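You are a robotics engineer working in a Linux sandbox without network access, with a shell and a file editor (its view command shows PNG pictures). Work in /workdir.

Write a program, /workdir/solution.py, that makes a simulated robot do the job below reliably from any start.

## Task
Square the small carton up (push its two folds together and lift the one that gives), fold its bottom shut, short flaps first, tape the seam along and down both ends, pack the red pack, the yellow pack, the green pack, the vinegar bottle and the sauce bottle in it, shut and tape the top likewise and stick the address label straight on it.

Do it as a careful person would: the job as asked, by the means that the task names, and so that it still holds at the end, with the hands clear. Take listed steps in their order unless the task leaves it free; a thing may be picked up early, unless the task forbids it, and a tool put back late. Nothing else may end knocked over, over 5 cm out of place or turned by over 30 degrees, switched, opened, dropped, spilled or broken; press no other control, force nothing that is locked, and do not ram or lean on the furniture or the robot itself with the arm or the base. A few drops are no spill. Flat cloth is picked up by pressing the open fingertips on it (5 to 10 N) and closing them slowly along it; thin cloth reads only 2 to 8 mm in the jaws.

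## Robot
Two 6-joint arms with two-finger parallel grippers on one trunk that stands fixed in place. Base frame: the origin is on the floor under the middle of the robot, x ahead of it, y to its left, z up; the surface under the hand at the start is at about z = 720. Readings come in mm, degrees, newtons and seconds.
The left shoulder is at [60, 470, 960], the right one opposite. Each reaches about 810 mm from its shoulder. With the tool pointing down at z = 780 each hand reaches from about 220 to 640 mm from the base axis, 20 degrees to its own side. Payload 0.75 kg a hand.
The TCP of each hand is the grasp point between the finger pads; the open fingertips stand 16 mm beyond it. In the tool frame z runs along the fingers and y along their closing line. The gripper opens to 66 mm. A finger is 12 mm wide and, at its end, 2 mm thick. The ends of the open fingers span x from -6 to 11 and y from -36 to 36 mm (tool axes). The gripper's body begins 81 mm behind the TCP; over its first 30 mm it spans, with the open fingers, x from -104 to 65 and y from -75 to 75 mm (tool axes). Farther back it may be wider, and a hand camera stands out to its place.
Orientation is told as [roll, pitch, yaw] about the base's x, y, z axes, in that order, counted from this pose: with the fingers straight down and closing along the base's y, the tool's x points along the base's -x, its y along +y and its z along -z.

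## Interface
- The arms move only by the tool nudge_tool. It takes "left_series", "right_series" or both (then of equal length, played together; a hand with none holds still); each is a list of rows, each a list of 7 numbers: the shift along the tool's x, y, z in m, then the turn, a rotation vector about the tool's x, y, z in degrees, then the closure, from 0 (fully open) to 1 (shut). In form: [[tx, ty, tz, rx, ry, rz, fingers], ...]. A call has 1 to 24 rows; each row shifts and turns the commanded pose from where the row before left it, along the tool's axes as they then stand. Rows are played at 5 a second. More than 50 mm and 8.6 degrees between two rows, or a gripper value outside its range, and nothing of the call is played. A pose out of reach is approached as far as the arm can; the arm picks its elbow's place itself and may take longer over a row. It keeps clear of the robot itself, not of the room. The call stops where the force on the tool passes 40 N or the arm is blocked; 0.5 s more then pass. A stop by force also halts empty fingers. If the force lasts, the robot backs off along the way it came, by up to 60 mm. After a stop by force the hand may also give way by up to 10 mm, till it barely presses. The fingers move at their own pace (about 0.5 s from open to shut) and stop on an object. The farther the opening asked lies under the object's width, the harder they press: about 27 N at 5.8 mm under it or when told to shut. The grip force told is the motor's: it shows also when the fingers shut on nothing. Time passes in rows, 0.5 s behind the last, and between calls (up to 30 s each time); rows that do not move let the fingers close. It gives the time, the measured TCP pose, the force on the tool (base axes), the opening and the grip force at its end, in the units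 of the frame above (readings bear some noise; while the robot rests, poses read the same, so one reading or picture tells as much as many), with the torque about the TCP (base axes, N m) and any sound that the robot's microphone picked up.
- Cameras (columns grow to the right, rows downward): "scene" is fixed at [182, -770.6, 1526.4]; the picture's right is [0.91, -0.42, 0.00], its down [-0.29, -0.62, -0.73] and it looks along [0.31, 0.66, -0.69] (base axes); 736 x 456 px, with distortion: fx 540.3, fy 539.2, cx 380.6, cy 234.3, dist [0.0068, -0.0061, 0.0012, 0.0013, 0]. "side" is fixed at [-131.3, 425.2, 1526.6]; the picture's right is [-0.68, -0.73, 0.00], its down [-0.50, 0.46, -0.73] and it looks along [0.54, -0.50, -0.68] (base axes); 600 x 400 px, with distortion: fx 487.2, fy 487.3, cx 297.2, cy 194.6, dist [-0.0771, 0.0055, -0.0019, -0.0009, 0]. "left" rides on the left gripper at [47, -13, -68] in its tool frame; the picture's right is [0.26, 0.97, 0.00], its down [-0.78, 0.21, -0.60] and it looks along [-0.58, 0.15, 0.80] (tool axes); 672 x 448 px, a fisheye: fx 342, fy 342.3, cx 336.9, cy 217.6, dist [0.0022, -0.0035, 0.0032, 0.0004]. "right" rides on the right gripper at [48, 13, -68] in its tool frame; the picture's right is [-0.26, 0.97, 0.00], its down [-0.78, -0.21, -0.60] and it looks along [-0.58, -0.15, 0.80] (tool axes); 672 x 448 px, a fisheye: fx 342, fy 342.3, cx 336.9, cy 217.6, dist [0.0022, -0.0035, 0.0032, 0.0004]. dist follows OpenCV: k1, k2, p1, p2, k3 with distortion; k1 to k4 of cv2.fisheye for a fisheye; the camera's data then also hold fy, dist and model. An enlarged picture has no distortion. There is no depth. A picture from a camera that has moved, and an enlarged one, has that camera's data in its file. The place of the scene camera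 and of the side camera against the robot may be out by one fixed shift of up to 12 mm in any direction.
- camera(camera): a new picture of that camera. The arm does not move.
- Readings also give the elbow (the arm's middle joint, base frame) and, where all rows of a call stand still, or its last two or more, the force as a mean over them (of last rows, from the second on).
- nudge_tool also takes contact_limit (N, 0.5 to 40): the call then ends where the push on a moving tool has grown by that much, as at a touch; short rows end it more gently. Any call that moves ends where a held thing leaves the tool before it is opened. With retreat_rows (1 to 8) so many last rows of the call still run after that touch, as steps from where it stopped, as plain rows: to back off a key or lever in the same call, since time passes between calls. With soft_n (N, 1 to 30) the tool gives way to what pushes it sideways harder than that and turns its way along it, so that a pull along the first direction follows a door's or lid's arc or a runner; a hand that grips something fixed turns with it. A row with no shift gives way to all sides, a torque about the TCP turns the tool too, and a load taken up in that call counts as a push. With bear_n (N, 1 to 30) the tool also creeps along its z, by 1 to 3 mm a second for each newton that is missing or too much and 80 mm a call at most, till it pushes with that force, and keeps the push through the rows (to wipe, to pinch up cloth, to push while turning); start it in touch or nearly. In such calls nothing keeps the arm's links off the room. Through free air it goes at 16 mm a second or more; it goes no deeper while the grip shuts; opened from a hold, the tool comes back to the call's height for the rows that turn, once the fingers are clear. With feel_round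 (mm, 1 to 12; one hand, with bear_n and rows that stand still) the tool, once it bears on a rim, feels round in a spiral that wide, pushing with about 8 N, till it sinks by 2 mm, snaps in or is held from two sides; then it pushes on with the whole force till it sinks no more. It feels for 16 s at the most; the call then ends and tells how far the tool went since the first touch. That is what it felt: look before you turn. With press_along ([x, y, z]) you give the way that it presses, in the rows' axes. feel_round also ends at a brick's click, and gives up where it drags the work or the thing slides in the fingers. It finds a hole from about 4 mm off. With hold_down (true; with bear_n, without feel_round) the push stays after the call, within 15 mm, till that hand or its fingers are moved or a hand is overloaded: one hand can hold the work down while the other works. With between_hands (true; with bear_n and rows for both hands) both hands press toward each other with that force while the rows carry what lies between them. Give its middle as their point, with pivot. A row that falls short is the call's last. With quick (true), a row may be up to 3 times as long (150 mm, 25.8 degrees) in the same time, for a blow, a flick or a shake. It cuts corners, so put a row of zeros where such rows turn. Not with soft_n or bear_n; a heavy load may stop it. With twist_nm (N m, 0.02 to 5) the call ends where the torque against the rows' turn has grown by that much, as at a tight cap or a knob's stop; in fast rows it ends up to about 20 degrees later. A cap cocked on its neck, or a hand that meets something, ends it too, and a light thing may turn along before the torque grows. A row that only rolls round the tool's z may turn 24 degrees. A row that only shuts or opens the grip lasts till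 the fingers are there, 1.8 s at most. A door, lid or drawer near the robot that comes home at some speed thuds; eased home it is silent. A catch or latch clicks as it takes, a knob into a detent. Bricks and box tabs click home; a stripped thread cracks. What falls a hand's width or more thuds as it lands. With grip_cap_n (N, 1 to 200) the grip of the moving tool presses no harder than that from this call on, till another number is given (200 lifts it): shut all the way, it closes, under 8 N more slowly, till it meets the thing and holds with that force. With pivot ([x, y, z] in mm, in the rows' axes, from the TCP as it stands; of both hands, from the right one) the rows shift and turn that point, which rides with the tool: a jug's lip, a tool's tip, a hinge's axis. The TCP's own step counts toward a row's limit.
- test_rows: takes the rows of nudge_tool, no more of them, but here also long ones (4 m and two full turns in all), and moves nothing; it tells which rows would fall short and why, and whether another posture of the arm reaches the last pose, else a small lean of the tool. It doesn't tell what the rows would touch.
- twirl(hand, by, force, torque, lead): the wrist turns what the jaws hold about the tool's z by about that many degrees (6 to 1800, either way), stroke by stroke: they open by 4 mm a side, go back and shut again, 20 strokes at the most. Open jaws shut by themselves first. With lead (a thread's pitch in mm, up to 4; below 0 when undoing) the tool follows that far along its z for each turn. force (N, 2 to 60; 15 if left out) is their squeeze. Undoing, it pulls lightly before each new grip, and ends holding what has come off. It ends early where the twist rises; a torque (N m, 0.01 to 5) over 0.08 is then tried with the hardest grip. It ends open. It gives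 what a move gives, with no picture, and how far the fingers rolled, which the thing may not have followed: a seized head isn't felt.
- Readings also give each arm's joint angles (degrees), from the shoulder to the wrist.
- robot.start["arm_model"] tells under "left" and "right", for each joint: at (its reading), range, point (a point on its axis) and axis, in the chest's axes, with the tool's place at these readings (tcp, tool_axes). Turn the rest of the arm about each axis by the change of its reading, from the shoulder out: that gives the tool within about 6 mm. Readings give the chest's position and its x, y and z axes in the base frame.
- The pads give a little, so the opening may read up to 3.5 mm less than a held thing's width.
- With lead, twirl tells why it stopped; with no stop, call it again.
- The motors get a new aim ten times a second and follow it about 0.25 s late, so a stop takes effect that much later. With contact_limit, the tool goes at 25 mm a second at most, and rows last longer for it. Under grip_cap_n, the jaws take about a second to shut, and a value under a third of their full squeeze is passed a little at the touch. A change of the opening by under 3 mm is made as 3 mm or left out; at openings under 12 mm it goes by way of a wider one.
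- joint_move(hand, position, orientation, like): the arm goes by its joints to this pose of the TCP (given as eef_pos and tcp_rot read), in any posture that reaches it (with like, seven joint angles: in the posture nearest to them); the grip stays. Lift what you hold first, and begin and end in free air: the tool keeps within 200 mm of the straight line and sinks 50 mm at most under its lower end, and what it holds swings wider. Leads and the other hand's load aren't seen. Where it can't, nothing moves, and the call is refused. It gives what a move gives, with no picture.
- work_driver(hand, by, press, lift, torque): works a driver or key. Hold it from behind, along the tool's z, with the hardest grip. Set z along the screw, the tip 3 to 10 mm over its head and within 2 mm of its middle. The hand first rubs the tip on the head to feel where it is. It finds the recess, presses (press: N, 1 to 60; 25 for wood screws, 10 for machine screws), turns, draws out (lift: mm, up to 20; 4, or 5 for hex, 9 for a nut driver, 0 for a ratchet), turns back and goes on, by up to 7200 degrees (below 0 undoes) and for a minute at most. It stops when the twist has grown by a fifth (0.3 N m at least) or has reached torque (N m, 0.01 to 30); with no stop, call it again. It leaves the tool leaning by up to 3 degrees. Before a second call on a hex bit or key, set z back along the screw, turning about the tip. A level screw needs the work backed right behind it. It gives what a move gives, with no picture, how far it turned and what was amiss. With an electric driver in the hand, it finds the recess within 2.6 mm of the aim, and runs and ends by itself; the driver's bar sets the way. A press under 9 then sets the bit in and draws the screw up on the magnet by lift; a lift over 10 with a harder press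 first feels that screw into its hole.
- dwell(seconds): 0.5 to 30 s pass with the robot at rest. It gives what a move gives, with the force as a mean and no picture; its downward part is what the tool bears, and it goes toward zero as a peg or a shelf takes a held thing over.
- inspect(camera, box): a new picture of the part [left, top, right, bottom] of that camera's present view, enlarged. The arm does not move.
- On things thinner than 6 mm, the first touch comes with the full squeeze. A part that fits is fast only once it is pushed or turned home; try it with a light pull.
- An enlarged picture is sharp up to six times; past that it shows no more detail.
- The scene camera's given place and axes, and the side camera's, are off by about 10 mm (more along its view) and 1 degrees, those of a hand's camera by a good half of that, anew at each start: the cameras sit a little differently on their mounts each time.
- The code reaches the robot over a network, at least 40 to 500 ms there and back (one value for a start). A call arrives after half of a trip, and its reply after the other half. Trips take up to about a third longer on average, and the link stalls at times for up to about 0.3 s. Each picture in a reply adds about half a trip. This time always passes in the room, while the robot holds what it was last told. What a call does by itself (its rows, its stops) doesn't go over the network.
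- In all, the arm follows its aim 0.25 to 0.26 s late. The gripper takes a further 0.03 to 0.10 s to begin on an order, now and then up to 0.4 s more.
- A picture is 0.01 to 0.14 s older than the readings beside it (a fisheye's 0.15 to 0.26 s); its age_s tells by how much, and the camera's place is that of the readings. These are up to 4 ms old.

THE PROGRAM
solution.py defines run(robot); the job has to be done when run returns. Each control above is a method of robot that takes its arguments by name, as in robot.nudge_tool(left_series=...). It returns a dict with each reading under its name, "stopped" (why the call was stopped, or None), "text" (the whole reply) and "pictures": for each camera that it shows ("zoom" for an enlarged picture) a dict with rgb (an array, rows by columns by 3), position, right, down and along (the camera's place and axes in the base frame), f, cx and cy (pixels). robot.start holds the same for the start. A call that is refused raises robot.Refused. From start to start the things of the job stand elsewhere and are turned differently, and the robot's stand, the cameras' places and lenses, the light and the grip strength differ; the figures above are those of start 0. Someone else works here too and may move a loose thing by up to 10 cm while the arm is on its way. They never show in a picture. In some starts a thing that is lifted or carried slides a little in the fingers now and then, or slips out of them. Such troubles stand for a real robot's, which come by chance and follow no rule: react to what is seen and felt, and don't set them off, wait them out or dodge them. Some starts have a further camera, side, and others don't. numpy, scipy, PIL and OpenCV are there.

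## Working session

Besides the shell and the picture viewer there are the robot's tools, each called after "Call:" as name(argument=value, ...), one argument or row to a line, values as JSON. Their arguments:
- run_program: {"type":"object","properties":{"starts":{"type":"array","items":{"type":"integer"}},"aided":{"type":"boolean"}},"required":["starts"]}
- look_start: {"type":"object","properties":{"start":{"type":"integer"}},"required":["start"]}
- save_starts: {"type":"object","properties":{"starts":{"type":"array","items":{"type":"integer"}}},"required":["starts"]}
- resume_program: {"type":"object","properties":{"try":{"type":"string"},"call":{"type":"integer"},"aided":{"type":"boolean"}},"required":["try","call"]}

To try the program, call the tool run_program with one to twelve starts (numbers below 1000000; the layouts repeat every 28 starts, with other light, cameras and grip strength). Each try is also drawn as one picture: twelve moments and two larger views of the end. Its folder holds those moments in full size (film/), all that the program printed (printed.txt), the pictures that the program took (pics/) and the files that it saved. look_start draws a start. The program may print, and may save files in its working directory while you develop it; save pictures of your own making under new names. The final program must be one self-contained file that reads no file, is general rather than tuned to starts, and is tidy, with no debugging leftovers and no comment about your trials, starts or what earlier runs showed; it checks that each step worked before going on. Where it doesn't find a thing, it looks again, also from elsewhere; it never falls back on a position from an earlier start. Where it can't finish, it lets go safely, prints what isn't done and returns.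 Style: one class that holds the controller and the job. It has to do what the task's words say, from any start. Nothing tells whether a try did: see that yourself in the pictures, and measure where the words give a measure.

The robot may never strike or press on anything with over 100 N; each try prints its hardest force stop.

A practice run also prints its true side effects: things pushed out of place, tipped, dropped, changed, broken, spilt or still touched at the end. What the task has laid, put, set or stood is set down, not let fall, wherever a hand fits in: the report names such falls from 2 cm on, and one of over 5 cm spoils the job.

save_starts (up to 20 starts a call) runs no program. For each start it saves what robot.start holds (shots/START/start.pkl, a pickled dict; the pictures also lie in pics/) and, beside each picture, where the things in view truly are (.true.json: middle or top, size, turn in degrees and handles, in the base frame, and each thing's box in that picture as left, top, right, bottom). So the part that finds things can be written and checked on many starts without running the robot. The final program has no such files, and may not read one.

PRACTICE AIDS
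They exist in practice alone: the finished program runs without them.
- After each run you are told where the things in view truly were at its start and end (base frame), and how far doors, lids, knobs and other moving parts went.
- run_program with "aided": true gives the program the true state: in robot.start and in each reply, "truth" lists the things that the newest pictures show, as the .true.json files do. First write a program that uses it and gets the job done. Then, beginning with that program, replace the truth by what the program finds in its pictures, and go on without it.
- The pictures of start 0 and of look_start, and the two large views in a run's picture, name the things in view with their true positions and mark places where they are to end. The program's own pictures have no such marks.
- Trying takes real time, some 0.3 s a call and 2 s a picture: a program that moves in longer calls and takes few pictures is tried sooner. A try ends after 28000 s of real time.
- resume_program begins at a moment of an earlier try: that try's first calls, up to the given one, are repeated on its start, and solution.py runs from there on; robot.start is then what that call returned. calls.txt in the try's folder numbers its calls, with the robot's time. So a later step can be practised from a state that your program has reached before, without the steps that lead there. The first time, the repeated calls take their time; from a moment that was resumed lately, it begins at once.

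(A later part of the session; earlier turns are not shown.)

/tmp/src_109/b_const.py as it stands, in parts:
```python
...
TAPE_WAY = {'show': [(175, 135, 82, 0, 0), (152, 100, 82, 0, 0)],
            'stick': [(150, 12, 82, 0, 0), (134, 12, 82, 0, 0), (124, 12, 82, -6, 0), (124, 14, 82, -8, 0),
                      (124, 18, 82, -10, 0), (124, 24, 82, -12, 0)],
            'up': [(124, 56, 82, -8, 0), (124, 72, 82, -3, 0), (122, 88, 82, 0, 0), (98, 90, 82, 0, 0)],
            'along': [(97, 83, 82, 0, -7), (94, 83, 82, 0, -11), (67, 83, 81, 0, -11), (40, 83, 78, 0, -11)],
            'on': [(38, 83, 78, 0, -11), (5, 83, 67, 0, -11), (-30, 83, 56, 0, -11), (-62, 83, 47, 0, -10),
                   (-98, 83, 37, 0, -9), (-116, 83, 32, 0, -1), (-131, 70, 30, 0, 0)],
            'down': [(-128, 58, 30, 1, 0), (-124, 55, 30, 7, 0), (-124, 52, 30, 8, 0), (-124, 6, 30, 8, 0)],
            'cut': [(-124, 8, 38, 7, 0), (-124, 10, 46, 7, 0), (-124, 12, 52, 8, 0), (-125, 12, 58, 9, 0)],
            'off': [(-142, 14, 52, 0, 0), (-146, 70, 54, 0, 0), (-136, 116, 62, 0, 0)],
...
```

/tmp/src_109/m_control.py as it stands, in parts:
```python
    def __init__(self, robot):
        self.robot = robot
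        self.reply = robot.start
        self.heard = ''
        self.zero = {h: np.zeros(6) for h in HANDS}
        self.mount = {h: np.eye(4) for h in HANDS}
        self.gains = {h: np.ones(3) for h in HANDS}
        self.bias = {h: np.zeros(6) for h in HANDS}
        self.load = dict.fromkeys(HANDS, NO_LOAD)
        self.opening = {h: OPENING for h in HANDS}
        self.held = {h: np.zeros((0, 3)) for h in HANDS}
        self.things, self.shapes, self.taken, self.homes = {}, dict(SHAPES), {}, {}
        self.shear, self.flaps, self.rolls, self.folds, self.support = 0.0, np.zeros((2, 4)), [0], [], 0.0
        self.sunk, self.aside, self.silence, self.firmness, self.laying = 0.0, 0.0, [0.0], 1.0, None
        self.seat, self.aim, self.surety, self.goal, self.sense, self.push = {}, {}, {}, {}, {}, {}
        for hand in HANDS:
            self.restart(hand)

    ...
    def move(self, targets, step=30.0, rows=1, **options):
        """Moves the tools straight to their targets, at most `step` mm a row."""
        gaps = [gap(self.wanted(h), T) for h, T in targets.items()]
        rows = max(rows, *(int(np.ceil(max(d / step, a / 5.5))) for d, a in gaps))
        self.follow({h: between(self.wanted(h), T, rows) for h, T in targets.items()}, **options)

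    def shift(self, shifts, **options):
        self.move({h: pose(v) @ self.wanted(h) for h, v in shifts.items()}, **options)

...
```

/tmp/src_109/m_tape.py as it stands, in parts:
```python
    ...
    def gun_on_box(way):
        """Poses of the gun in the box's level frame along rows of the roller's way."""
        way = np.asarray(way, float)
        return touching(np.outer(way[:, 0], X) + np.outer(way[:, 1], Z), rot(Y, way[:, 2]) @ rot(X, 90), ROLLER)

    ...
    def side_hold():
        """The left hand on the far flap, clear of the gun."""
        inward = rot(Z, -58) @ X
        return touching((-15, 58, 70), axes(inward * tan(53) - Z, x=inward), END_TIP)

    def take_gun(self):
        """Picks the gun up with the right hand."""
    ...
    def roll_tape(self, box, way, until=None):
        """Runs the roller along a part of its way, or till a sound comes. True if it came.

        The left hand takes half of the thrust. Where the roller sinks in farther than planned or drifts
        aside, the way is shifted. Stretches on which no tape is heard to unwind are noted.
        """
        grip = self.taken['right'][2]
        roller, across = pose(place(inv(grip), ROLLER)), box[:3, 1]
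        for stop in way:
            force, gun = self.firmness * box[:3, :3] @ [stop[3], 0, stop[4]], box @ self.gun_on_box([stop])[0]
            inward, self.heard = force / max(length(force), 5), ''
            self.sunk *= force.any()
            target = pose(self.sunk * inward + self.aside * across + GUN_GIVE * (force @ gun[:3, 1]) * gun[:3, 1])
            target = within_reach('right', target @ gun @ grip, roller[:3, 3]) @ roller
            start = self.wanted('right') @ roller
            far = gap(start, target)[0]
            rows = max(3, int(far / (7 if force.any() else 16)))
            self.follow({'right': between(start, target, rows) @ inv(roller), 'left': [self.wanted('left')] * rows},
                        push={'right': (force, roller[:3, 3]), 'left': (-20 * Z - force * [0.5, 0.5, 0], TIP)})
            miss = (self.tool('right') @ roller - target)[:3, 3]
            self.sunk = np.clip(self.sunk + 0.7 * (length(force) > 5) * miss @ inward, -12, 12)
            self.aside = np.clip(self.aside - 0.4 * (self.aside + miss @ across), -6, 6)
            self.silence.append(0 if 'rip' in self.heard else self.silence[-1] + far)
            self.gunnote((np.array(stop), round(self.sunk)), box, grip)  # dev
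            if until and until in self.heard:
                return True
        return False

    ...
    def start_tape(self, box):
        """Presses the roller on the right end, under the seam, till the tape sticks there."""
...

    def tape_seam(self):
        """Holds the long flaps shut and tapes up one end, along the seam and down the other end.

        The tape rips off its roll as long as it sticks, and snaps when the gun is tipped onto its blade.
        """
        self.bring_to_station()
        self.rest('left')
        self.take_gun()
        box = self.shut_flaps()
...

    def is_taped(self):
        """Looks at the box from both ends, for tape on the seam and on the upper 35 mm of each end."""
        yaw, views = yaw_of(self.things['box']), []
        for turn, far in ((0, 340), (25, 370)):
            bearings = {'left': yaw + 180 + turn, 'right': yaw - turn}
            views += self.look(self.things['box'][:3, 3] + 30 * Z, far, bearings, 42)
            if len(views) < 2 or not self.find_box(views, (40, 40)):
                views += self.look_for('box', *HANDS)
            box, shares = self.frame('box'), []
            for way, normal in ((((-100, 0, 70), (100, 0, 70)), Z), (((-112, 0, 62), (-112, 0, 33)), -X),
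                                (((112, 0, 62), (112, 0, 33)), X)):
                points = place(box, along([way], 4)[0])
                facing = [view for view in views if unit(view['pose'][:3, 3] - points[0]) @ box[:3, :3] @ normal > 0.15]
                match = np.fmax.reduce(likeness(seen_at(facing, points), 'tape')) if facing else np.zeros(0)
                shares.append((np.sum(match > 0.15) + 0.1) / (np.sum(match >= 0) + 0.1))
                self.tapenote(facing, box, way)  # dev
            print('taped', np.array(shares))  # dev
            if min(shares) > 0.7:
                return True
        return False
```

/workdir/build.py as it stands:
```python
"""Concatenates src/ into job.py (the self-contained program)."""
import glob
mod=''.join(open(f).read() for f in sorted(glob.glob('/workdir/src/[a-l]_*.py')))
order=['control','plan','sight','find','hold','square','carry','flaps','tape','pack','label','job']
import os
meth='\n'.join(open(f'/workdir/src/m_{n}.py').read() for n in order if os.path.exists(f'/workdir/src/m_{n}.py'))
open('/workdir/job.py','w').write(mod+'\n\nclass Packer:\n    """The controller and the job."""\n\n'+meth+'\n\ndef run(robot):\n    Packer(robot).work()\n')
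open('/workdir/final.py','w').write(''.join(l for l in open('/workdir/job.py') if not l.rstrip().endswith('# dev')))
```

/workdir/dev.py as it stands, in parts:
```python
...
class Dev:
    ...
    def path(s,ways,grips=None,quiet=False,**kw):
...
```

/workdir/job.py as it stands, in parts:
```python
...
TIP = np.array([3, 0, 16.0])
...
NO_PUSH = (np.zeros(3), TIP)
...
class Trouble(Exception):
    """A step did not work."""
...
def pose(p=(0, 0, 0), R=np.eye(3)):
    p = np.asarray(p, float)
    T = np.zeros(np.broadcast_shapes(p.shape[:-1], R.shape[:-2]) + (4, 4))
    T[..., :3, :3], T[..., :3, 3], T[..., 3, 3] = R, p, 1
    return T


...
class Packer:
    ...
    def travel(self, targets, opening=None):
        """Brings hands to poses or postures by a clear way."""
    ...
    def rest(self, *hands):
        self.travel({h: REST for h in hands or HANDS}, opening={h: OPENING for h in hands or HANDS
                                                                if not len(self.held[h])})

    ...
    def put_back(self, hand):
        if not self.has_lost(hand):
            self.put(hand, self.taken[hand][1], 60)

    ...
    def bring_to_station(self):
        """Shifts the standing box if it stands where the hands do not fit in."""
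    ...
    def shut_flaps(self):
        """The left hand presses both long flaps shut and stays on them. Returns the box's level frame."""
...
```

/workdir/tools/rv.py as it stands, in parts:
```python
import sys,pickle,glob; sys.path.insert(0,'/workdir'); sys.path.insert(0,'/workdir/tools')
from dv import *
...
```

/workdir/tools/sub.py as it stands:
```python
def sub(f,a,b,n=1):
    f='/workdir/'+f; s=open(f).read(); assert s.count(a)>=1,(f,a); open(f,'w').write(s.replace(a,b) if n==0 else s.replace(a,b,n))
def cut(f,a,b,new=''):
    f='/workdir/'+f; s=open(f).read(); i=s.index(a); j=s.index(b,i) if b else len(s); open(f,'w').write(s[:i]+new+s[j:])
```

```bash
cd /workdir; sed -n '132,143p;199,207p;262,270p;528,536p' runs/110_start240/log.txt | cut -c1-170; echo; grep -n -E "   grip |silence" runs/110_start241/log.txt runs/110_start244/log.txt
```

```text
      302 [122  88  82   0   0] 0 roller [121.5  -0.4  88.4] F [-1 -6 -8] w 22.0 | 360, -160, 864] -45 90
      303 [98 90 82  0  0] 0 roller [96.9 -2.4 86.6] F [ 2  7 -1] w 22.0 | 360, -160, 864] -45 90
      304 [97 83 82  0 -7] -2 roller [97.7  0.6 86.2] F [1 5 5] w 22.0 | 360, -160, 864] -45 90 heard: rip
      305 [ 94  83  82   0 -11] -3 roller [96.  -1.9 86. ] F [1 0 2] w 22.0 | 360, -160, 864] -45 90
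      306 [ 67  83  81   0 -11] -3 roller [71.1 -2.  85.5] F [2 5 6] w 22.0 | 360, -160, 864] -45 90 heard: rip
      307 [ 40  83  78   0 -11] -3 roller [40.  -1.2 85.7] F [1 3 5] w 22.0 | 360, -160, 864] -45 90 heard: rip
      314 [ 38  83  78   0 -11] -3 roller [39.3 -0.8 85.8] F [ 0 -3  3] w 22.0 | 360, -159, 864] -45 90
      315 [  5  83  67   0 -11] -3 roller [ 2.8  2.4 82.6] F [ 3 -5  5] w 22.1 | 360, -159, 864] -45 90 heard: rip
      316 [-30  83  56   0 -11] 1 roller [-37.4  -0.9  75.6] F [ 3 -4  4] w 23.0 | 360, -159, 864] -45 90 heard: rip
      317 [-62  83  47   0 -10] 2 roller [-68.5   0.2  72.2] F [ 4 -4  3] w 23.0 | 360, -159, 864] -45 90 heard: rip
      318 [-98  83  37   0  -9] 5 roller [-102.7    2.8   68.3] F [ 7 -5  2] w 23.2 | 360, -159, 864] -45 90 heard: rip
      319 [-116   83   32    0   -1] 5 roller [-119.9    0.5   79.4] F [ 7 -7 -6] w 21.8 | 360, -159, 864] -45 90
      424 [ 94  83  82   0 -11] -4 roller [97.4 -1.8 87. ] F [ 1 -1  2] w 22.0 | 359, -162, 864] -44 90
      425 [ 67  83  81   0 -11] -4 roller [72.6 -2.6 86.6] F [2 4 8] w 22.0 | 359, -162, 864] -44 90 heard: rip
      426 [ 40  83  78   0 -11] -4 roller [43.9 -2.2 86.6] F [1 3 7] w 22.0 | 359, -162, 864] -44 90 heard: rip
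      433 [ 38  83  78   0 -11] -4 roller [42.5 -0.5 86.5] F [ 2 -4  5] w 22.0 | 360, -161, 864] -44 90
      434 [  5  83  67   0 -11] -3 roller [ 2.8  2.3 82.3] F [ 2 -3  4] w 22.5 | 360, -160, 864] -44 90 heard: rip
      435 [-30  83  56   0 -11] -1 roller [-37.4   0.9  76.4] F [ 2 -3  5] w 23.0 | 360, -160, 864] -44 90 heard: rip
      436 [-62  83  47   0 -10] 1 roller [-67.6   0.8  72.9] F [ 5 -4  3] w 23.0 | 360, -160, 864] -44 90 heard: rip
      437 [-98  83  37   0  -9] 3 roller [-103.6    2.    68.1] F [ 6 -5  2] w 23.4 | 360, -160, 864] -44 90 heard: rip
      438 [-116   83   32    0   -1] 3 roller [-119.     0.3   79.8] F [ 7 -7 -6] w 22.0 | 360, -160, 864] -44 90
      546 [ 94  83  82   0 -11] -3 roller [95.8 -1.5 86.2] F [1 1 3] w 22.0 | 359, -162, 864] -44 90
      547 [ 67  83  81   0 -11] -4 roller [70.6 -3.2 86.1] F [1 5 8] w 22.0 | 359, -162, 864] -44 90 heard: rip
      548 [ 40  83  78   0 -11] -4 roller [38.1 -2.4 86.2] F [1 0 6] w 22.0 | 359, -162, 864] -44 90 heard: rip
      555 [ 38  83  78   0 -11] -4 roller [37.6  0.3 85.9] F [ 0 -4  7] w 22.0 | 360, -161, 864] -44 90
      556 [  5  83  67   0 -11] -3 roller [ 2.8  0.5 82.3] F [ 3 -4  5] w 22.1 | 360, -161, 864] -44 90 heard: rip
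      557 [-30  83  56   0 -11] 0 roller [-38.   -0.1  76. ] F [ 4 -5  4] w 23.0 | 360, -161, 864] -44 90 heard: rip
      558 [-62  83  47   0 -10] 1 roller [-68.6   2.9  72.5] F [ 5 -5  4] w 23.0 | 360, -161, 864] -44 90 heard: rip
      559 [-98  83  37   0  -9] 3 roller [-104.5    1.6   68.3] F [ 6 -6  3] w 23.2 | 360, -161, 864] -44 90 heard: rip
      560 [-116   83   32    0   -1] 3 roller [-118.7    0.6   80.6] F [ 8 -7 -6] w 22.0 | 360, -161, 864] -44 90 heard: rip
      1282 [ 94  83  82   0 -11] -3 roller [96.8 -1.9 86.3] F [3 3 7] w 22.0 | [482, -89, 790] -41 90
      1283 [ 67  83  81   0 -11] -4 roller [70.1 -3.9 86.2] F [2 4 8] w 22.0 | [482, -89, 790] -41 90 heard: rip
      1284 [ 40  83  78   0 -11] -4 roller [42.  -1.6 86.1] F [1 4 8] w 22.0 | [482, -89, 790] -41 90 heard: rip
      1291 [ 38  83  78   0 -11] -4 roller [39.9 -2.2 86.2] F [ 1 -1  4] w 22.0 | [483, -89, 790] -41 90
      1292 [  5  83  67   0 -11] -3 roller [ 1.4  2.3 82.4] F [ 1  1 10] w 22.3 | [483, -89, 790] -41 90 heard: rip
      1293 [-30  83  56   0 -11] 0 roller [-38.1   0.1  76. ] F [ 2 -4  4] w 22.9 | [482, -89, 790] -41 90 heard: rip
      1294 [-62  83  47   0 -10] 1 roller [-68.5   1.6  72.5] F [ 3 -4  4] w 23.0 | [482, -89, 790] -41 90 heard: rip
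      1295 [-98  83  37   0  -9] 3 roller [-105.8    2.7   68.2] F [ 3 -3  3] w 23.2 | [482, -89, 790] -41 90 heard: rip
      1296 [-116   83   32    0   -1] 3 roller [-118.7   -0.4   81. ] F [ 4 -6 -4] w 21.8 | [482, -89, 790] -41 90

runs/110_start241/log.txt:115:   grip 0.24 [ 1.5 -0.4 -1.7] [ 0.2  0.5 -0. ]
runs/110_start241/log.txt:138:silence 59
runs/110_start241/log.txt:391:   grip 0.25 [-1.3 -0.3  7.5] [ 0.1 -2.6 -0. ]
runs/110_start241/log.txt:414:silence 147
runs/110_start241/log.txt:448:   grip 0.24 [-0.7 -0.4  5.8] [ 0.1 -1.9 -0. ]
runs/110_start241/log.txt:471:silence 61
runs/110_start244/log.txt:107:   grip 0.24 [-1.8 -0.1  7.3] [ 0.1 -3.2  0. ]
runs/110_start244/log.txt:130:silence 43
runs/110_start244/log.txt:348:   grip 0.22 [-1.4 -0.1  7.2] [ 0.1 -2.8  0. ]
runs/110_start244/log.txt:371:silence 103
runs/110_start244/log.txt:403:   grip 0.21 [ 0.5 -0.   6.9] [ 0.1 -3.1  0. ]
runs/110_start244/log.txt:426:silence 43
```

```bash
cd /workdir; cat > /tmp/far.py <<'E'
import re,glob
for f in sorted(glob.glob('runs/10[78]_*/log.txt')+glob.glob('runs/110*/log.txt')):
    rows=[];g=None
    for l in open(f):
        if l.startswith('   grip '): g=re.findall(r'-?\d+\.?\d*',l)[3]; rows=[]
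        m=re.match(r'\s+\d+ \[([^\]]*)\] (-?\d+) roller \[([^\]]*)\].* w (\S+)',l)
        if m:
            w=[int(x) for x in m.group(1).split()]; r=[float(x) for x in m.group(3).split()]
            if w[1]==83 and w[0] in (40,5,-30,-62,-98,-116): rows.append(f"{int(m.group(2)):3d} z{r[2]:3.0f}{'r' if 'rip' in l else '-'}{'S' if 'snap' in l else ' '}")
            if w[:2]==[-124,55]: print(f.split('/')[1][9:],f'{g:>5}',*rows,'|','r' if 'rip' in l else '-','S' if 'snap' in l else '')
E
python3 /tmp/far.py
```

```text
196   8.1  -3 z 85r   -4 z 84r   -3 z 80r   -2 z 77r    0 z 72r    0 z 81r  | r 
196  11.9  -4 z 86r   -5 z 85r   -4 z 82r   -4 z 80r   -3 z 76r   -3 z 82-  | r 
198  -6.4  -3 z 85r   -4 z 84r   -3 z 80r   -1 z 76r    1 z 71r    1 z 81-  | r 
198  -5.1  -4 z 86r   -4 z 85r   -3 z 80r   -2 z 77r    1 z 71r    1 z 81r  | r 
200   3.4  -4 z 86r   -4 z 85r   -4 z 82r   -4 z 79r   -3 z 76r   -3 z 83r  | r 
200   3.7  -2 z 85r   -3 z 84r   -3 z 81r   -3 z 78r   -2 z 75r   -2 z 83-  | r 
201   9.3  -3 z 85r   -4 z 84r   -3 z 81r   -3 z 78r   -2 z 75r   -2 z 80-  | r 
201   5.7  -2 z 84r   -3 z 84r   -3 z 80r   -2 z 77r    0 z 73r    0 z 80-  | r 
202  -2.2  -2 z 84r   -3 z 83r   -3 z 80r   -2 z 78r   -1 z 74r   -1 z 82-  | r 
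202   3.7  -2 z 84r   -3 z 83r   -3 z 81r   -2 z 78r   -1 z 75r   -1 z 81-  | r 
205  10.7  -5 z 87r   -6 z 86r   -6 z 84r   -6 z 81r   -4 z 77r   -4 z 81-  | r 
205   7.7  -3 z 86r   -4 z 84r   -3 z 81r   -3 z 78r   -1 z 75r   -1 z 82-  | r 
206   9.4  -3 z 85r   -3 z 84r   -4 z 82r   -4 z 80r   -3 z 77r   -3 z 83-  | r 
206 -20.9  -1 z 83r   -2 z 83r    1 z 76r    2 z 72r    5 z 68r    5 z 81-  | r 
208   6.6  -3 z 86r   -4 z 84r   -5 z 83r   -4 z 80r   -4 z 77r   -4 z 82-  | r 
208   9.6  -8 z 90r   -8 z 88r   -8 z 86r   -8 z 83r   -7 z 80r   -7 z 83-  | r 
210  -4.4  -2 z 85r   -3 z 84r   -2 z 80r   -1 z 76r    2 z 71r    2 z 81-  | r 
210  -3.5  -2 z 84r   -3 z 83r   -1 z 78r    1 z 73r    4 z 68r    4 z 80-  | r 
210  -3.8  -2 z 84r   -3 z 84r   -3 z 80r   -2 z 77r   -1 z 74r   -1 z 83-  | r 
211  -5.1  -3 z 86r   -4 z 84r   -3 z 80r   -1 z 76r    1 z 72r    1 z 82-  | r 
211  -6.5  -3 z 86r   -4 z 84r   -3 z 80r   -1 z 76r    2 z 71r    2 z 82-  | r 
212   2.1  -3 z 86r   -3 z 84r   -2 z 79r   -1 z 76r    2 z 71r    2 z 79r  | r 
212   8.3  -4 z 86r   -5 z 86r   -5 z 82r   -4 z 80r   -3 z 77r   -3 z 82-  | r 
224  11.4  -7 z 90r   -8 z 88r   -7 z 84r   -6 z 81r   -4 z 76r   -4 z 83-  | r 
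224  11.3  -2 z 85r   -3 z 83r   -3 z 81r   -3 z 79r   -2 z 75r   -2 z 80-  | r 
226   3.9  -3 z 85r   -4 z 85r   -4 z 81r   -2 z 78r   -1 z 74r   -1 z 81-  | r 
226  -1.2  -2 z 85r   -3 z 84r   -3 z 81r   -3 z 78r   -2 z 76r   -2 z 82-  | r 
236  12.4  -2 z 85r   -3 z 84r   -4 z 82r   -4 z 80r   -3 z 77r   -3 z 82-  | r 
236   7.7  -3 z 85r   -3 z 84r   -4 z 81r   -3 z 79r   -3 z 76r   -3 z 82-  | r 
237  -3.4  -3 z 86r   -5 z 85r   -5 z 82r   -4 z 79r   -3 z 77r   -3 z 82-  | r 
237   1.7   0 z 83r   -2 z 83r   -2 z 80r   -2 z 77r    0 z 74r    0 z 81-  | r 
238  11.5  -2 z 84r   -2 z 83r   -2 z 80r   -2 z 78r   -1 z 75r   -1 z 80-  | r 
238  12.6  -2 z 84r   -3 z 84r   -4 z 82r   -5 z 80r   -4 z 78r   -4 z 83-  | r 
239  -3.8  -3 z 85r   -3 z 83r   -2 z 79r    0 z 74r    3 z 70r    3 z 82r  | r 
239  -4.7  -2 z 84r   -2 z 82r   -2 z 79r   -1 z 76r    2 z 71r    2 z 82-  | r 
240  -1.4  -3 z 86r   -3 z 83r    1 z 76r    2 z 72r    5 z 68r    5 z 79-  | r S
240  -3.3  -4 z 87r   -3 z 82r   -1 z 76r    1 z 73r    3 z 68r    3 z 80-  | r S
240  -4.3  -4 z 86r   -3 z 82r    0 z 76r    1 z 72r    3 z 68r    3 z 81r  | r 
240  -5.1  -4 z 86r   -3 z 82r    0 z 76r    1 z 72r    3 z 68r    3 z 81-  | r 
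241  -1.7  -3 z 86r   -4 z 85r   -5 z 82r   -5 z 80r   -4 z 78r   -4 z 83-  | r 
241   7.5  -2 z 85r   -4 z 84r   -4 z 82-   -5 z 80-   -3 z 77-S  -3 z 83-  | r 
241   5.8  -3 z 86r   -4 z 85r   -4 z 81r   -3 z 78r   -1 z 72r   -1 z 80-  | r 
242   6.4  -4 z 86r   -4 z 85r   -4 z 82r   -4 z 79r   -2 z 75r   -2 z 83-  | r 
242   1.3  -3 z 85r   -3 z 84r   -3 z 80r   -2 z 77r    0 z 73r    0 z 80-  | r 
243  -0.3  -1 z 83r   -2 z 82r   -2 z 80r   -2 z 77r    0 z 74r    0 z 81-  | r 
243   2.6  -1 z 84r   -2 z 83r   -2 z 79r   -1 z 76r    0 z 73r    0 z 80-  | r 
244   7.3  -4 z 86r   -5 z 85r   -5 z 83r   -5 z 80r   -4 z 77r   -4 z 82-  | r 
244   7.2  -4 z 86r   -4 z 85r   -5 z 83r   -6 z 82r   -5 z 79r   -5 z 83-  | r 
244   6.9  -3 z 85r   -3 z 84r   -3 z 79r   -1 z 75r    2 z 69r    2 z 79-  | r 
```

```bash
cd /workdir; cat > /tmp/ed.py <<'E'
import sys; sys.path.insert(0,'/workdir/tools')
from sub import *
sub('src/b_const.py',"""                   (-98, 83, 37, 0, -9), (-116, 83, 32, 0, -1), (-131, 70, 30, 0, 0)],
            'down': [(-128, 58, 30, 1, 0), (-124, 55, 30, 7, 0), (-124, 52, 30, 8, 0), (-124, 6, 30, 8, 0)],
""","""                   (-102, 83, 36, 0, -9)],
            'over': [(-116, 83, 32, 0, -1), (-131, 70, 30, 0, 0), (-128, 58, 30, 1, 0), (-124, 55, 30, 7, 0),
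                     (-124, 52, 30, 8, 0)],
            'down': [(-124, 6, 30, 8, 0)],
""")
sub('src/m_control.py',"""        self.sunk, self.aside, self.silence, self.firmness, self.laying = 0.0, 0.0, [0.0], 1.0, None
""","""        self.sunk, self.aside, self.firmness, self.laying = 0.0, 0.0, 1.0, None
        self.silence, self.snaps, self.bad_strips = [0.0], 0, 0
""")
sub('src/m_tape.py',"""        aside, the way is shifted. Stretches on which no tape is heard to unwind are noted.
""","""        aside, the way is shifted. Snaps, and stretches on which no tape is heard to unwind, are noted.
""")
sub('src/m_tape.py',"""            self.silence.append(0 if 'rip' in self.heard else self.silence[-1] + far)
""","""            self.silence.append(0 if 'rip' in self.heard else self.silence[-1] + far)
            self.snaps += 'snap' in self.heard
""")
cut('src/m_tape.py',"    def tape_seam(self):","    def is_taped(self):",'''    def lay_tape(self, box):
        """Runs the tape up one end, along the seam and down the other end. True if it sounded unbroken.

        The tape rips off its roll as long as it sticks, and snaps when the gun is tipped onto its blade.
        """
        self.silence, self.snaps = [0.0], 0
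        self.roll_tape(box, TAPE_WAY['up'] + TAPE_WAY['along'])
        self.shift({'left': 8 * Z}, rows=4, push={'left': NO_PUSH})
        self.shift({'left': 30 * Z}, opening={'left': 16})
        self.travel({'left': pose(35 * Z) @ box @ self.side_hold()})
        self.move({'left': box @ self.side_hold()}, rows=5)
        self.move({'left': box @ self.side_hold()}, rows=3, push={'left': (-20 * Z, TIP)})
        self.roll_tape(box, TAPE_WAY['on'] + TAPE_WAY['over'])
        early_snaps = self.snaps
        self.roll_tape(box, TAPE_WAY['down'])
        unbroken = max(self.silence) < 85 and not early_snaps
        print('silence', round(max(self.silence)), early_snaps)  # dev
        self.roll_tape(box, TAPE_WAY['cut'], until='snap')
        self.roll_tape(box, TAPE_WAY['off'])
        return unbroken

    def tape_seam(self):
        """Holds the long flaps shut and tapes them. A doubtful strip gets another on top, pressed on harder."""
        self.bring_to_station()
        self.rest('left')
        self.take_gun()
        box = self.shut_flaps()
        self.start_tape(box)
        unbroken = self.lay_tape(box)
        self.shift({'left': 8 * Z}, rows=4, push={'left': NO_PUSH})
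        self.shift({'left': 50 * Z})
        self.rest('left')
        for T in self.gun_on_box(TAPE_WAY['back']):
            self.move({'right': box @ T @ self.taken['right'][2]}, free=True)
        self.put_back('right')
        if not ((unbroken or self.bad_strips > 1) and self.is_taped()):
            self.firmness, self.bad_strips = 1.15, self.bad_strips + 1
            raise Trouble('the tape does not lie along the seam and down both ends')
        self.bad_strips = 0

''')
E
python3 /tmp/ed.py; grep -n "TAPE_WAY" src/*.py | grep -v m_tape; cat tools/mockall.sh; cat tools/mocksum.py
```

```text
src/b_const.py:31:TAPE_WAY = {'show': [(175, 135, 82, 0, 0), (152, 100, 82, 0, 0)],
src/m_carry.py:138:        guns, hand = self.gun_on_box(sum(TAPE_WAY.values(), [])), hand_points(OPENING, 18)
#!/bin/bash
cd /workdir; mkdir -p /tmp/ml; export OMP_NUM_THREADS=1 OPENBLAS_NUM_THREADS=1
echo $@ | tr ' ' '\n' | xargs -P2 -I{} sh -c 'python3 mock.py {} > /tmp/ml/{}.txt 2>&1'
import sys,re
for k in sys.argv[1:]:
    L=open(f'/tmp/ml/{k}.txt').read().split('\n'); o=[]
    for l in L:
        if l.startswith('station ['): o.append('S'+re.sub(r'[\s.]+',' ',l[8:]))
        if l.startswith('carry'): m=re.match(r'carry \[.*?\] (\S+) (\S+)',l); o.append(f'c{m[1]}:{m[2]}')
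        if l.startswith('plan'): o.append('P'+l.split()[1])
        if 'relay' in l and 'at call' not in l: o.append(l.split('relay')[1].split()[0][0]+l.split('relay')[1].split()[1])
        if l.startswith(('GIVEN','Trace','Trouble','While')) or 'Error' in l or 'at call' in l: o.append(l[:110].replace('GIVEN UP ','').strip()) if 'at call' not in l else 0
        if l.startswith('== end'): o.append('OK '+l.split()[-1])
    print(k,*o)
```

```bash
cd /workdir; sed -n 125,190p src/m_carry.py; tools/sol <<'E'
@guard
def run(robot): Dev(robot).go(tries=4)
E
time tools/mockall.sh 21 22; python3 tools/mocksum.py 21 22
```

```text
            room = self.plan_carry(box, stop, turns[0], best[0])[0]
            if room > best[0]:
                stopped = self.box_way(box, stop, turns[0], 2)[1][-1]
                room = min(room, self.plan_carry(stopped, goal, turns[1], best[0])[0])
            if room > best[0]:
                best = (room, [(stop, turns[0]), (goal, turns[1])])
        return best

    def station_room(self, frames):
        """How well the hands, the gun and the box itself fit in if the box is worked on in these level frames."""
        frames, blocks, gunless = frames[:, None], self.obstacles('box'), self.obstacles('box', 'gun')
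        feet = place(frames[:, 0], block_points((-113, 113), (-78, 78), (0, 0), 26))
        feet[..., 2] = TABLE + 12
        guns, hand = self.gun_on_box(sum(TAPE_WAY.values(), [])), hand_points(OPENING, 18)
        stowing = [pose((u, w, z), rot(Y, tilt) @ rot(Z, -90)) @ self.top_grip(name, lean, offset)
                   for name, (u, w, tilt, lean, offset) in STOWAGE.items() for z in (-64, 158)]
        ways = [(h, stroke) for h in HANDS for stroke in self.flap_strokes(h)]
        ways += [('left', [pose(50 * Z) @ T, T]) for T in (self.hold_touch(90), self.side_hold())]
        ways += [('right', guns @ self.gun_grip(52))]
        ways += [('right', stowing[k:k + 2]) for k in range(0, 10, 2) if frames[0, 0, 2, 3] < TABLE + 100]
        rooms = [ease(h, frames @ np.array(way), hand, gunless if len(way) > 9 else blocks) for h, way in ways]
        rooms += [distance(feet, self.obstacles('box', 'table')) + 4, self.inland(frames[:, 0, :3, 3]) - 72,
                  distance(place(frames @ guns, GUN_POINTS), self.obstacles('box', 'gun', 'table')).min(1) + 14]
        return np.min(rooms, axis=0)

    def stations(self, height):
        """Places (x, y, yaw) to work on a box whose middle is at a height, best first, and the room at each.

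        The upright box stands more to the right, which leaves room beside it for handing the goods over.
        """
        places = np.array(list(itertools.product(range(325, 431, 15), range(-175, -54, 15), (-45, -41, -36))), float)
        rooms = self.station_room(pose(places * [1, 1, 0] + height * Z, rot(Z, places[:, 2])))
        order = np.argsort(-rooms + (height < TABLE + 100) * np.maximum(places[:, 1] + 135, 0) / 5)
        return places[order], rooms[order]

    def shift_box(self, turn, places, rooms):
        """Carries the box to the first of the places that it can well be brought to, or else to the best."""
        best, tried = (0, None), []
        for goal, room in zip(places, rooms):
            if room > best[0] + 2 and best[0] < 6 and all(length(goal[:2] - other) > 25 for other in tried):
                tried.append(goal[:2])
                way_room, carries = self.plan_rolls(turn, goal)
                best = max(best, (min(room, way_room), carries), key=lambda way: way[0])
        if not best[1]:
            raise Trouble('there is no room to work on the carton')
        print('station',best[1][-1][0],round(best[0]))  # dev
        for goal, turn in best[1]:
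            self.carry(goal, turn)

    def bring_to_station(self):
        """Shifts the standing box if it stands where the hands do not fit in."""
        for _ in range(2):
            here = self.station_room(self.frame('box')[None])[0]
            places, rooms = self.stations(self.things['box'][2, 3]) if here < 4 else (None, [0])
            print('room',round(here),round(rooms[0]))  # dev
            if here > rooms[0] - 6:
                return
            self.shift_box(0, places, rooms)

    def stand_box(self, up):
        """Stands the box at a work place with its top up (1) or down (-1)."""
        top = (inv(self.frame('box')) @ self.things['box'])[:3, 2]
        turn = 90 * round(wrap(90 * up - atan(top[2], top[1])) / 90)
        size, middle = self.shapes['box']
        if turn:
            self.shift_box(turn, *self.stations(TABLE + size[2] / 2 - up * middle[2]))
21 P25 P25 S[ 370 -100 -41 ] 20 c-90:16 S[ 370 -175 -41 ] 12 c-90:14 c-90:12 l23 l23 l23 l25 l25 OK 24
22 P23 P23 S[ 370 -100 -41 ] 16 c-90:12 S[ 370 -175 -41 ] 12 c-90:16 c-90:12 l18 l18 l18 l22 l22 OK 31
real	0m32.730s
user	0m53.726s
sys	0m1.384s
```

```bash
cd /workdir; python3 build.py; cp final.py solution.py; cp final.py /tmp/final_114.py; rm -rf /tmp/src_114; cp -r src /tmp/src_114; python3 -m py_compile solution.py && grep -n -E "# dev|print\(|open\(|pickle|truth|self\.(note|lab|see|dbg|inhand|gunnote|tapenote|packed_check)\b" solution.py; awk 'length>121' solution.py | wc -l
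```

```text
1256:                print('While letting go:', trouble)
2143:                print(f'Trouble in {title}: {trouble}')
2152:        print(f'Not done: {left}.' if steps else 'The carton is packed, taped and labelled.')
0
```

Call:
run_program(
  starts=[245,246,247,248,249,250,251,252,253,254,255,256],
)

```text
start 245: the program ran to its end; ended at 1497 s after 993 calls; force stops 0; side effects: none; picture: runs/114_start245/film.png
truly, at the start (base frame, mm): small carton middle [442.0, -118.0, 722.0], turned -99.0 degrees; red pack middle [434.0, 99.0, 782.0], turned 33.0 degrees; small carton inside top [380.0, -108.0, 798.0], turned -99.0 degrees; yellow pack middle [390.0, 160.0, 782.0], turned 36.0 degrees; green pack middle [346.0, 220.0, 782.0], turned 39.0 degrees; vinegar bottle middle [493.0, 179.0, 772.0], turned 36.0 degrees; sauce bottle middle [440.0, 252.0, 772.0], turned 36.0 degrees; address label middle [491.0, -475.0, 795.0], turned -87.0 degrees; small carton front bottom flap middle [337.0, -101.0, 722.0], turned to 0.0 degrees (shut 90.0, open 0.0); small carton left bottom flap middle [346.0, -67.0, 728.0], turned to 0.0 degrees (shut 90.0, open 0.0); small carton back bottom flap middle [313.0, -249.0, 731.0], turned to 0.0 degrees (shut 90.0, open 0.0); sampler tray middle [422.0, 183.0, 727.0], turned 36.0 degrees; small carton left wall middle [447.0, -83.0, 728.0], turned to 2.0 degrees (shut 90.0, open 0.0); small carton back wall middle [418.0, -266.0, 731.0], turned to 178.0 degrees (shut 90.0, open 0.0); small carton right bottom flap middle [312.0, -284.0, 724.0], turned to -0.0 degrees (shut 90.0, open 0.0); small carton right wall middle [413.0, -301.0, 724.0], turned to 2.0 degrees (shut 90.0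, open 0.0)
truly, at the end (base frame, mm): small carton middle [424.0, -114.0, 790.0], turned -41.0 degrees; red pack middle [325.0, -143.0, 783.0], turned 48.0 degrees; small carton inside top [374.0, -172.0, 728.0], turned -41.0 degrees; yellow pack middle [369.0, -178.0, 780.0], turned 49.0 degrees; green pack middle [407.0, -215.0, 783.0], turned 55.0 degrees; vinegar bottle middle [394.0, -119.0, 769.0], turned 24.0 degrees; sauce bottle middle [423.0, -144.0, 769.0], turned 115.0 degrees; address label middle [399.0, -149.0, 860.0], turned 49.0 degrees; small carton back top flap middle [349.0, -201.0, 858.0], turned to 90.2 degrees (shut 90.0, open 0.0); small carton right top flap middle [429.0, -220.0, 854.0], turned to 89.9 degrees (shut 90.0, open 0.0); small carton front top flap middle [399.0, -143.0, 858.0], turned to 90.2 degrees (shut 90.0, open 0.0); small carton back wall middle [324.0, -230.0, 790.0], turned to 90.2 degrees (shut 90.0, open 0.0); small carton left top flap middle [318.0, -124.0, 854.0], turned to 89.9 degrees (shut 90.0, open 0.0); small carton right wall middle [458.0, -245.0, 790.0], turned to 89.8 degrees (shut 90.0, open 0.0); small carton left wall middle [289.0, -99.0, 790.0], turned to 89.8 degrees (shut 90.0, open 0.0); small carton back bottom flap middle [349.0, -201.0, 722.0], turned to 90.0 degrees (shut 90.0, open 0.0)
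truly, parts that move: small carton front bottom flap turns from 90 (shut) to 0 (open) degrees: 0 at the start, 0 to 90.3 on the way, 90 at the end; small carton left bottom flap turns from 90 (shut) to 0 (open) degrees: 0 at the start, 0 to 103.9 on the way, 89.7 at the end; small carton back bottom flap turns from 90 (shut) to 0 (open) degrees: 0 at the start, 0 to 90.3 on the way, 90 at the end; small carton left wall turns from 90 (shut) to 0 (open) degrees: 2 at the start, 2 to 135 on the way, 89.8 at the end; small carton back wall turns from 90 (shut) to 0 (open) degrees: 178 at the start, 45 to 178 on the way, 90.2 at the end; small carton right bottom flap turns from 90 (shut) to 0 (open) degrees: -0 at the start, -0 to 99.1 on the way, 89.7 at the end; small carton right wall turns from 90 (shut) to 0 (open) degrees: 2 at the start, 2 to 135 on the way, 89.8 at the end; bench scale tare button slides from 0 (shut) to 2 (open) mm: -0 at the start, -0 to -0 on the way, -0 at the end
The carton is packed, taped and labelled.

start 246: the program ran to its end; ended at 537 s after 313 calls; force stops 0; side effects: none; picture: runs/114_start246/film.png
truly, at the start (base frame, mm): small carton middle [410.0, -148.0, 722.0], turned -77.0 degrees; red pack middle [357.0, 122.0, 782.0], turned -26.0 degrees; small carton inside top [350.0, -161.0, 798.0], turned -77.0 degrees; yellow pack middle [386.0, 191.0, 782.0], turned -23.0 degrees; green pack middle [416.0, 260.0, 782.0], turned -20.0 degrees; vinegar bottle middle [456.0, 112.0, 772.0], turned -23.0 degrees; sauce bottle middle [491.0, 195.0, 772.0], turned -23.0 degrees; address label middle [519.0, -478.0, 795.0], turned -82.0 degrees; sampler tray middle [423.0, 175.0, 727.0], turned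 -23.0 degrees; small carton left wall middle [402.0, -113.0, 728.0], turned to 2.0 degrees (shut 90.0, open 0.0); small carton left bottom flap middle [302.0, -136.0, 728.0], turned to 0.0 degrees (shut 90.0, open 0.0); small carton front bottom flap middle [306.0, -171.0, 722.0], turned to 0.0 degrees (shut 90.0, open 0.0); small carton left top flap middle [502.0, -91.0, 728.0], turned to 0.0 degrees (shut 90.0, open 0.0); small carton front top flap middle [514.0, -124.0, 722.0], turned to 0.0 degrees (shut 90.0, open 0.0); small carton back bottom flap middle [340.0, -317.0, 731.0], turned to 0.0 degrees (shut 90.0, open 0.0); small carton back wall middle [443.0, -294.0, 731.0], turned to 178.0 degrees (shut 90.0, open 0.0)
truly, at the end (base frame, mm): small carton middle [335.0, -167.0, 864.0], turned -40.0 degrees; red pack middle [357.0, 122.0, 782.0], turned -26.0 degrees; small carton inside top [385.0, -109.0, 926.0], turned -40.0 degrees; yellow pack middle [386.0, 191.0, 782.0], turned -23.0 degrees; green pack middle [416.0, 260.0, 782.0], turned -20.0 degrees; vinegar bottle middle [456.0, 112.0, 772.0], turned -23.0 degrees; sauce bottle middle [491.0, 195.0, 772.0], turned -23.0 degrees; address label middle [519.0, -478.0, 795.0], turned -82.0 degrees; small carton front bottom flap middle [355.0, -145.0, 956.0], turned to 51.7 degrees (shut 90.0, open 0.0); small carton right bottom flap middle [441.0, -157.0, 930.0], turned to 87.2 degrees (shut 90.0, open 0.0); small carton right wall middle [470.0, -181.0, 864.0], turned to 89.8 degrees (shut 90.0, open 0.0); small carton back bottom flap middle [416.0, -73.0, 956.0], turned to 51.9 degrees (shut 90.0, open 0.0); small carton left bottom flap middle [329.0, -61.0, 930.0], turned to 87.2 degrees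 (shut 90.0, open 0.0); small carton front top flap middle [336.0, -167.0, 758.0], turned to 1.8 degrees (shut 90.0, open 0.0); small carton left wall middle [300.0, -37.0, 864.0], turned to 89.8 degrees (shut 90.0, open 0.0); small carton back wall middle [435.0, -51.0, 864.0], turned to 90.2 degrees (shut 90.0, open 0.0)
truly, parts that move: small carton left wall turns from 90 (shut) to 0 (open) degrees: 2 at the start, 2 to 135 on the way, 89.8 at the end; small carton left bottom flap turns from 90 (shut) to 0 (open) degrees: 0 at the start, 0 to 100.4 on the way, 87.2 at the end; small carton front bottom flap turns from 90 (shut) to 0 (open) degrees: 0 at the start, -1.7 to 90.3 on the way, 51.7 at the end; small carton left top flap turns from 90 (shut) to 0 (open) degrees: 0 at the start, 0 to 0 on the way, 0 at the end; small carton front top flap turns from 90 (shut) to 0 (open) degrees: 0 at the start, 0 to 2.4 on the way, 1.8 at the end; small carton back bottom flap turns from 90 (shut) to 0 (open) degrees: 0 at the start, -1.5 to 90.3 on the way, 51.9 at the end; small carton back wall turns from 90 (shut) to 0 (open) degrees: 178 at the start, 45 to 178 on the way, 90.2 at the end; bench scale tare button slides from 0 (shut) to 2 (open) mm: -0 at the start, -0 to -0 on the way, -0 at the end
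Trouble in taping the bottom: a move ended early (stopped in row 12 (right hand): the held thing left the tool; the commanded pose is now the measured one)
Trouble in taping the bottom: a place is out of reach
Trouble in taping the bottom: a place is out of reach
Trouble in taping the bottom: a place is out of reach
Not done: taping the bottom, turning the carton upright, packing the red pack, packing the yellow pack, packing the green pack, packing the vinegar bottle, packing the sauce bottle, folding the top, taping the top, sticking the label on, drawing the hands clear.

start 247: the program ran to its end; ended at 2003 s after 1203 calls; force stops 0; side effects: none; picture: runs/114_start247/film.png
truly, at the start (base frame, mm): small carton middle [455.0, -133.0, 722.0], turned -79.0 degrees; red pack middle [561.0, 103.0, 782.0], turned 77.0 degrees; small carton inside top [394.0, -145.0, 798.0], turned -79.0 degrees; yellow pack middle [487.0, 116.0, 782.0], turned 80.0 degrees; green pack middle [414.0, 129.0, 782.0], turned 83.0 degrees; vinegar bottle middle [548.0, 202.0, 772.0], turned 80.0 degrees; sauce bottle middle [460.0, 217.0, 772.0], turned 80.0 degrees; address label middle [453.0, -472.0, 795.0], turned -95.0 degrees; sampler tray middle [494.0, 155.0, 727.0], turned 80.0 degrees; small carton left bottom flap middle [347.0, -119.0, 728.0], turned to 0.0 degrees (shut 90.0, open 0.0); small carton front bottom flap middle [350.0, -154.0, 722.0], turned to 0.0 degrees (shut 90.0, open 0.0); small carton back bottom flap middle [379.0, -301.0, 731.0], turned to 0.0 degrees (shut 90.0, open 0.0); small carton left wall middle [448.0, -99.0, 728.0], turned to 2.0 degrees (shut 90.0, open 0.0); small carton right bottom flap middle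 [390.0, -335.0, 724.0], turned to -0.0 degrees (shut 90.0, open 0.0); bench scale tare button middle [574.0, 429.0, 747.0], slid to -0.0 (shut 0.0, open 2.0); small carton back wall middle [484.0, -280.0, 731.0], turned to 178.0 degrees (shut 90.0, open 0.0)
truly, at the end (base frame, mm): small carton middle [432.0, -108.0, 790.0], turned -42.0 degrees; red pack middle [333.0, -141.0, 783.0], turned 48.0 degrees; small carton inside top [380.0, -165.0, 728.0], turned -42.0 degrees; yellow pack middle [376.0, -176.0, 780.0], turned 48.0 degrees; green pack middle [413.0, -211.0, 783.0], turned 56.0 degrees; vinegar bottle middle [403.0, -113.0, 769.0], turned -139.0 degrees; sauce bottle middle [427.0, -140.0, 771.0], turned 41.0 degrees; address label middle [406.0, -147.0, 860.0], turned 48.0 degrees; small carton back top flap middle [358.0, -198.0, 858.0], turned to 90.1 degrees (shut 90.0, open 0.0); small carton right top flap middle [436.0, -217.0, 854.0], turned to 89.8 degrees (shut 90.0, open 0.0); small carton back wall middle [333.0, -226.0, 790.0], turned to 92.2 degrees (shut 90.0, open 0.0); small carton front top flap middle [406.0, -137.0, 858.0], turned to 90.1 degrees (shut 90.0, open 0.0); small carton left top flap middle [329.0, -117.0, 854.0], turned to 89.8 degrees (shut 90.0, open 0.0); label feeder middle [479.0, -474.0, 757.0], turned -95.0 degrees; small carton left wall middle [299.0, -92.0, 790.0], turned to 87.8 degrees (shut 90.0, open 0.0); small carton back bottom flap middle [358.0, -198.0, 722.0], turned to 90.0 degrees (shut 90.0, open 0.0)
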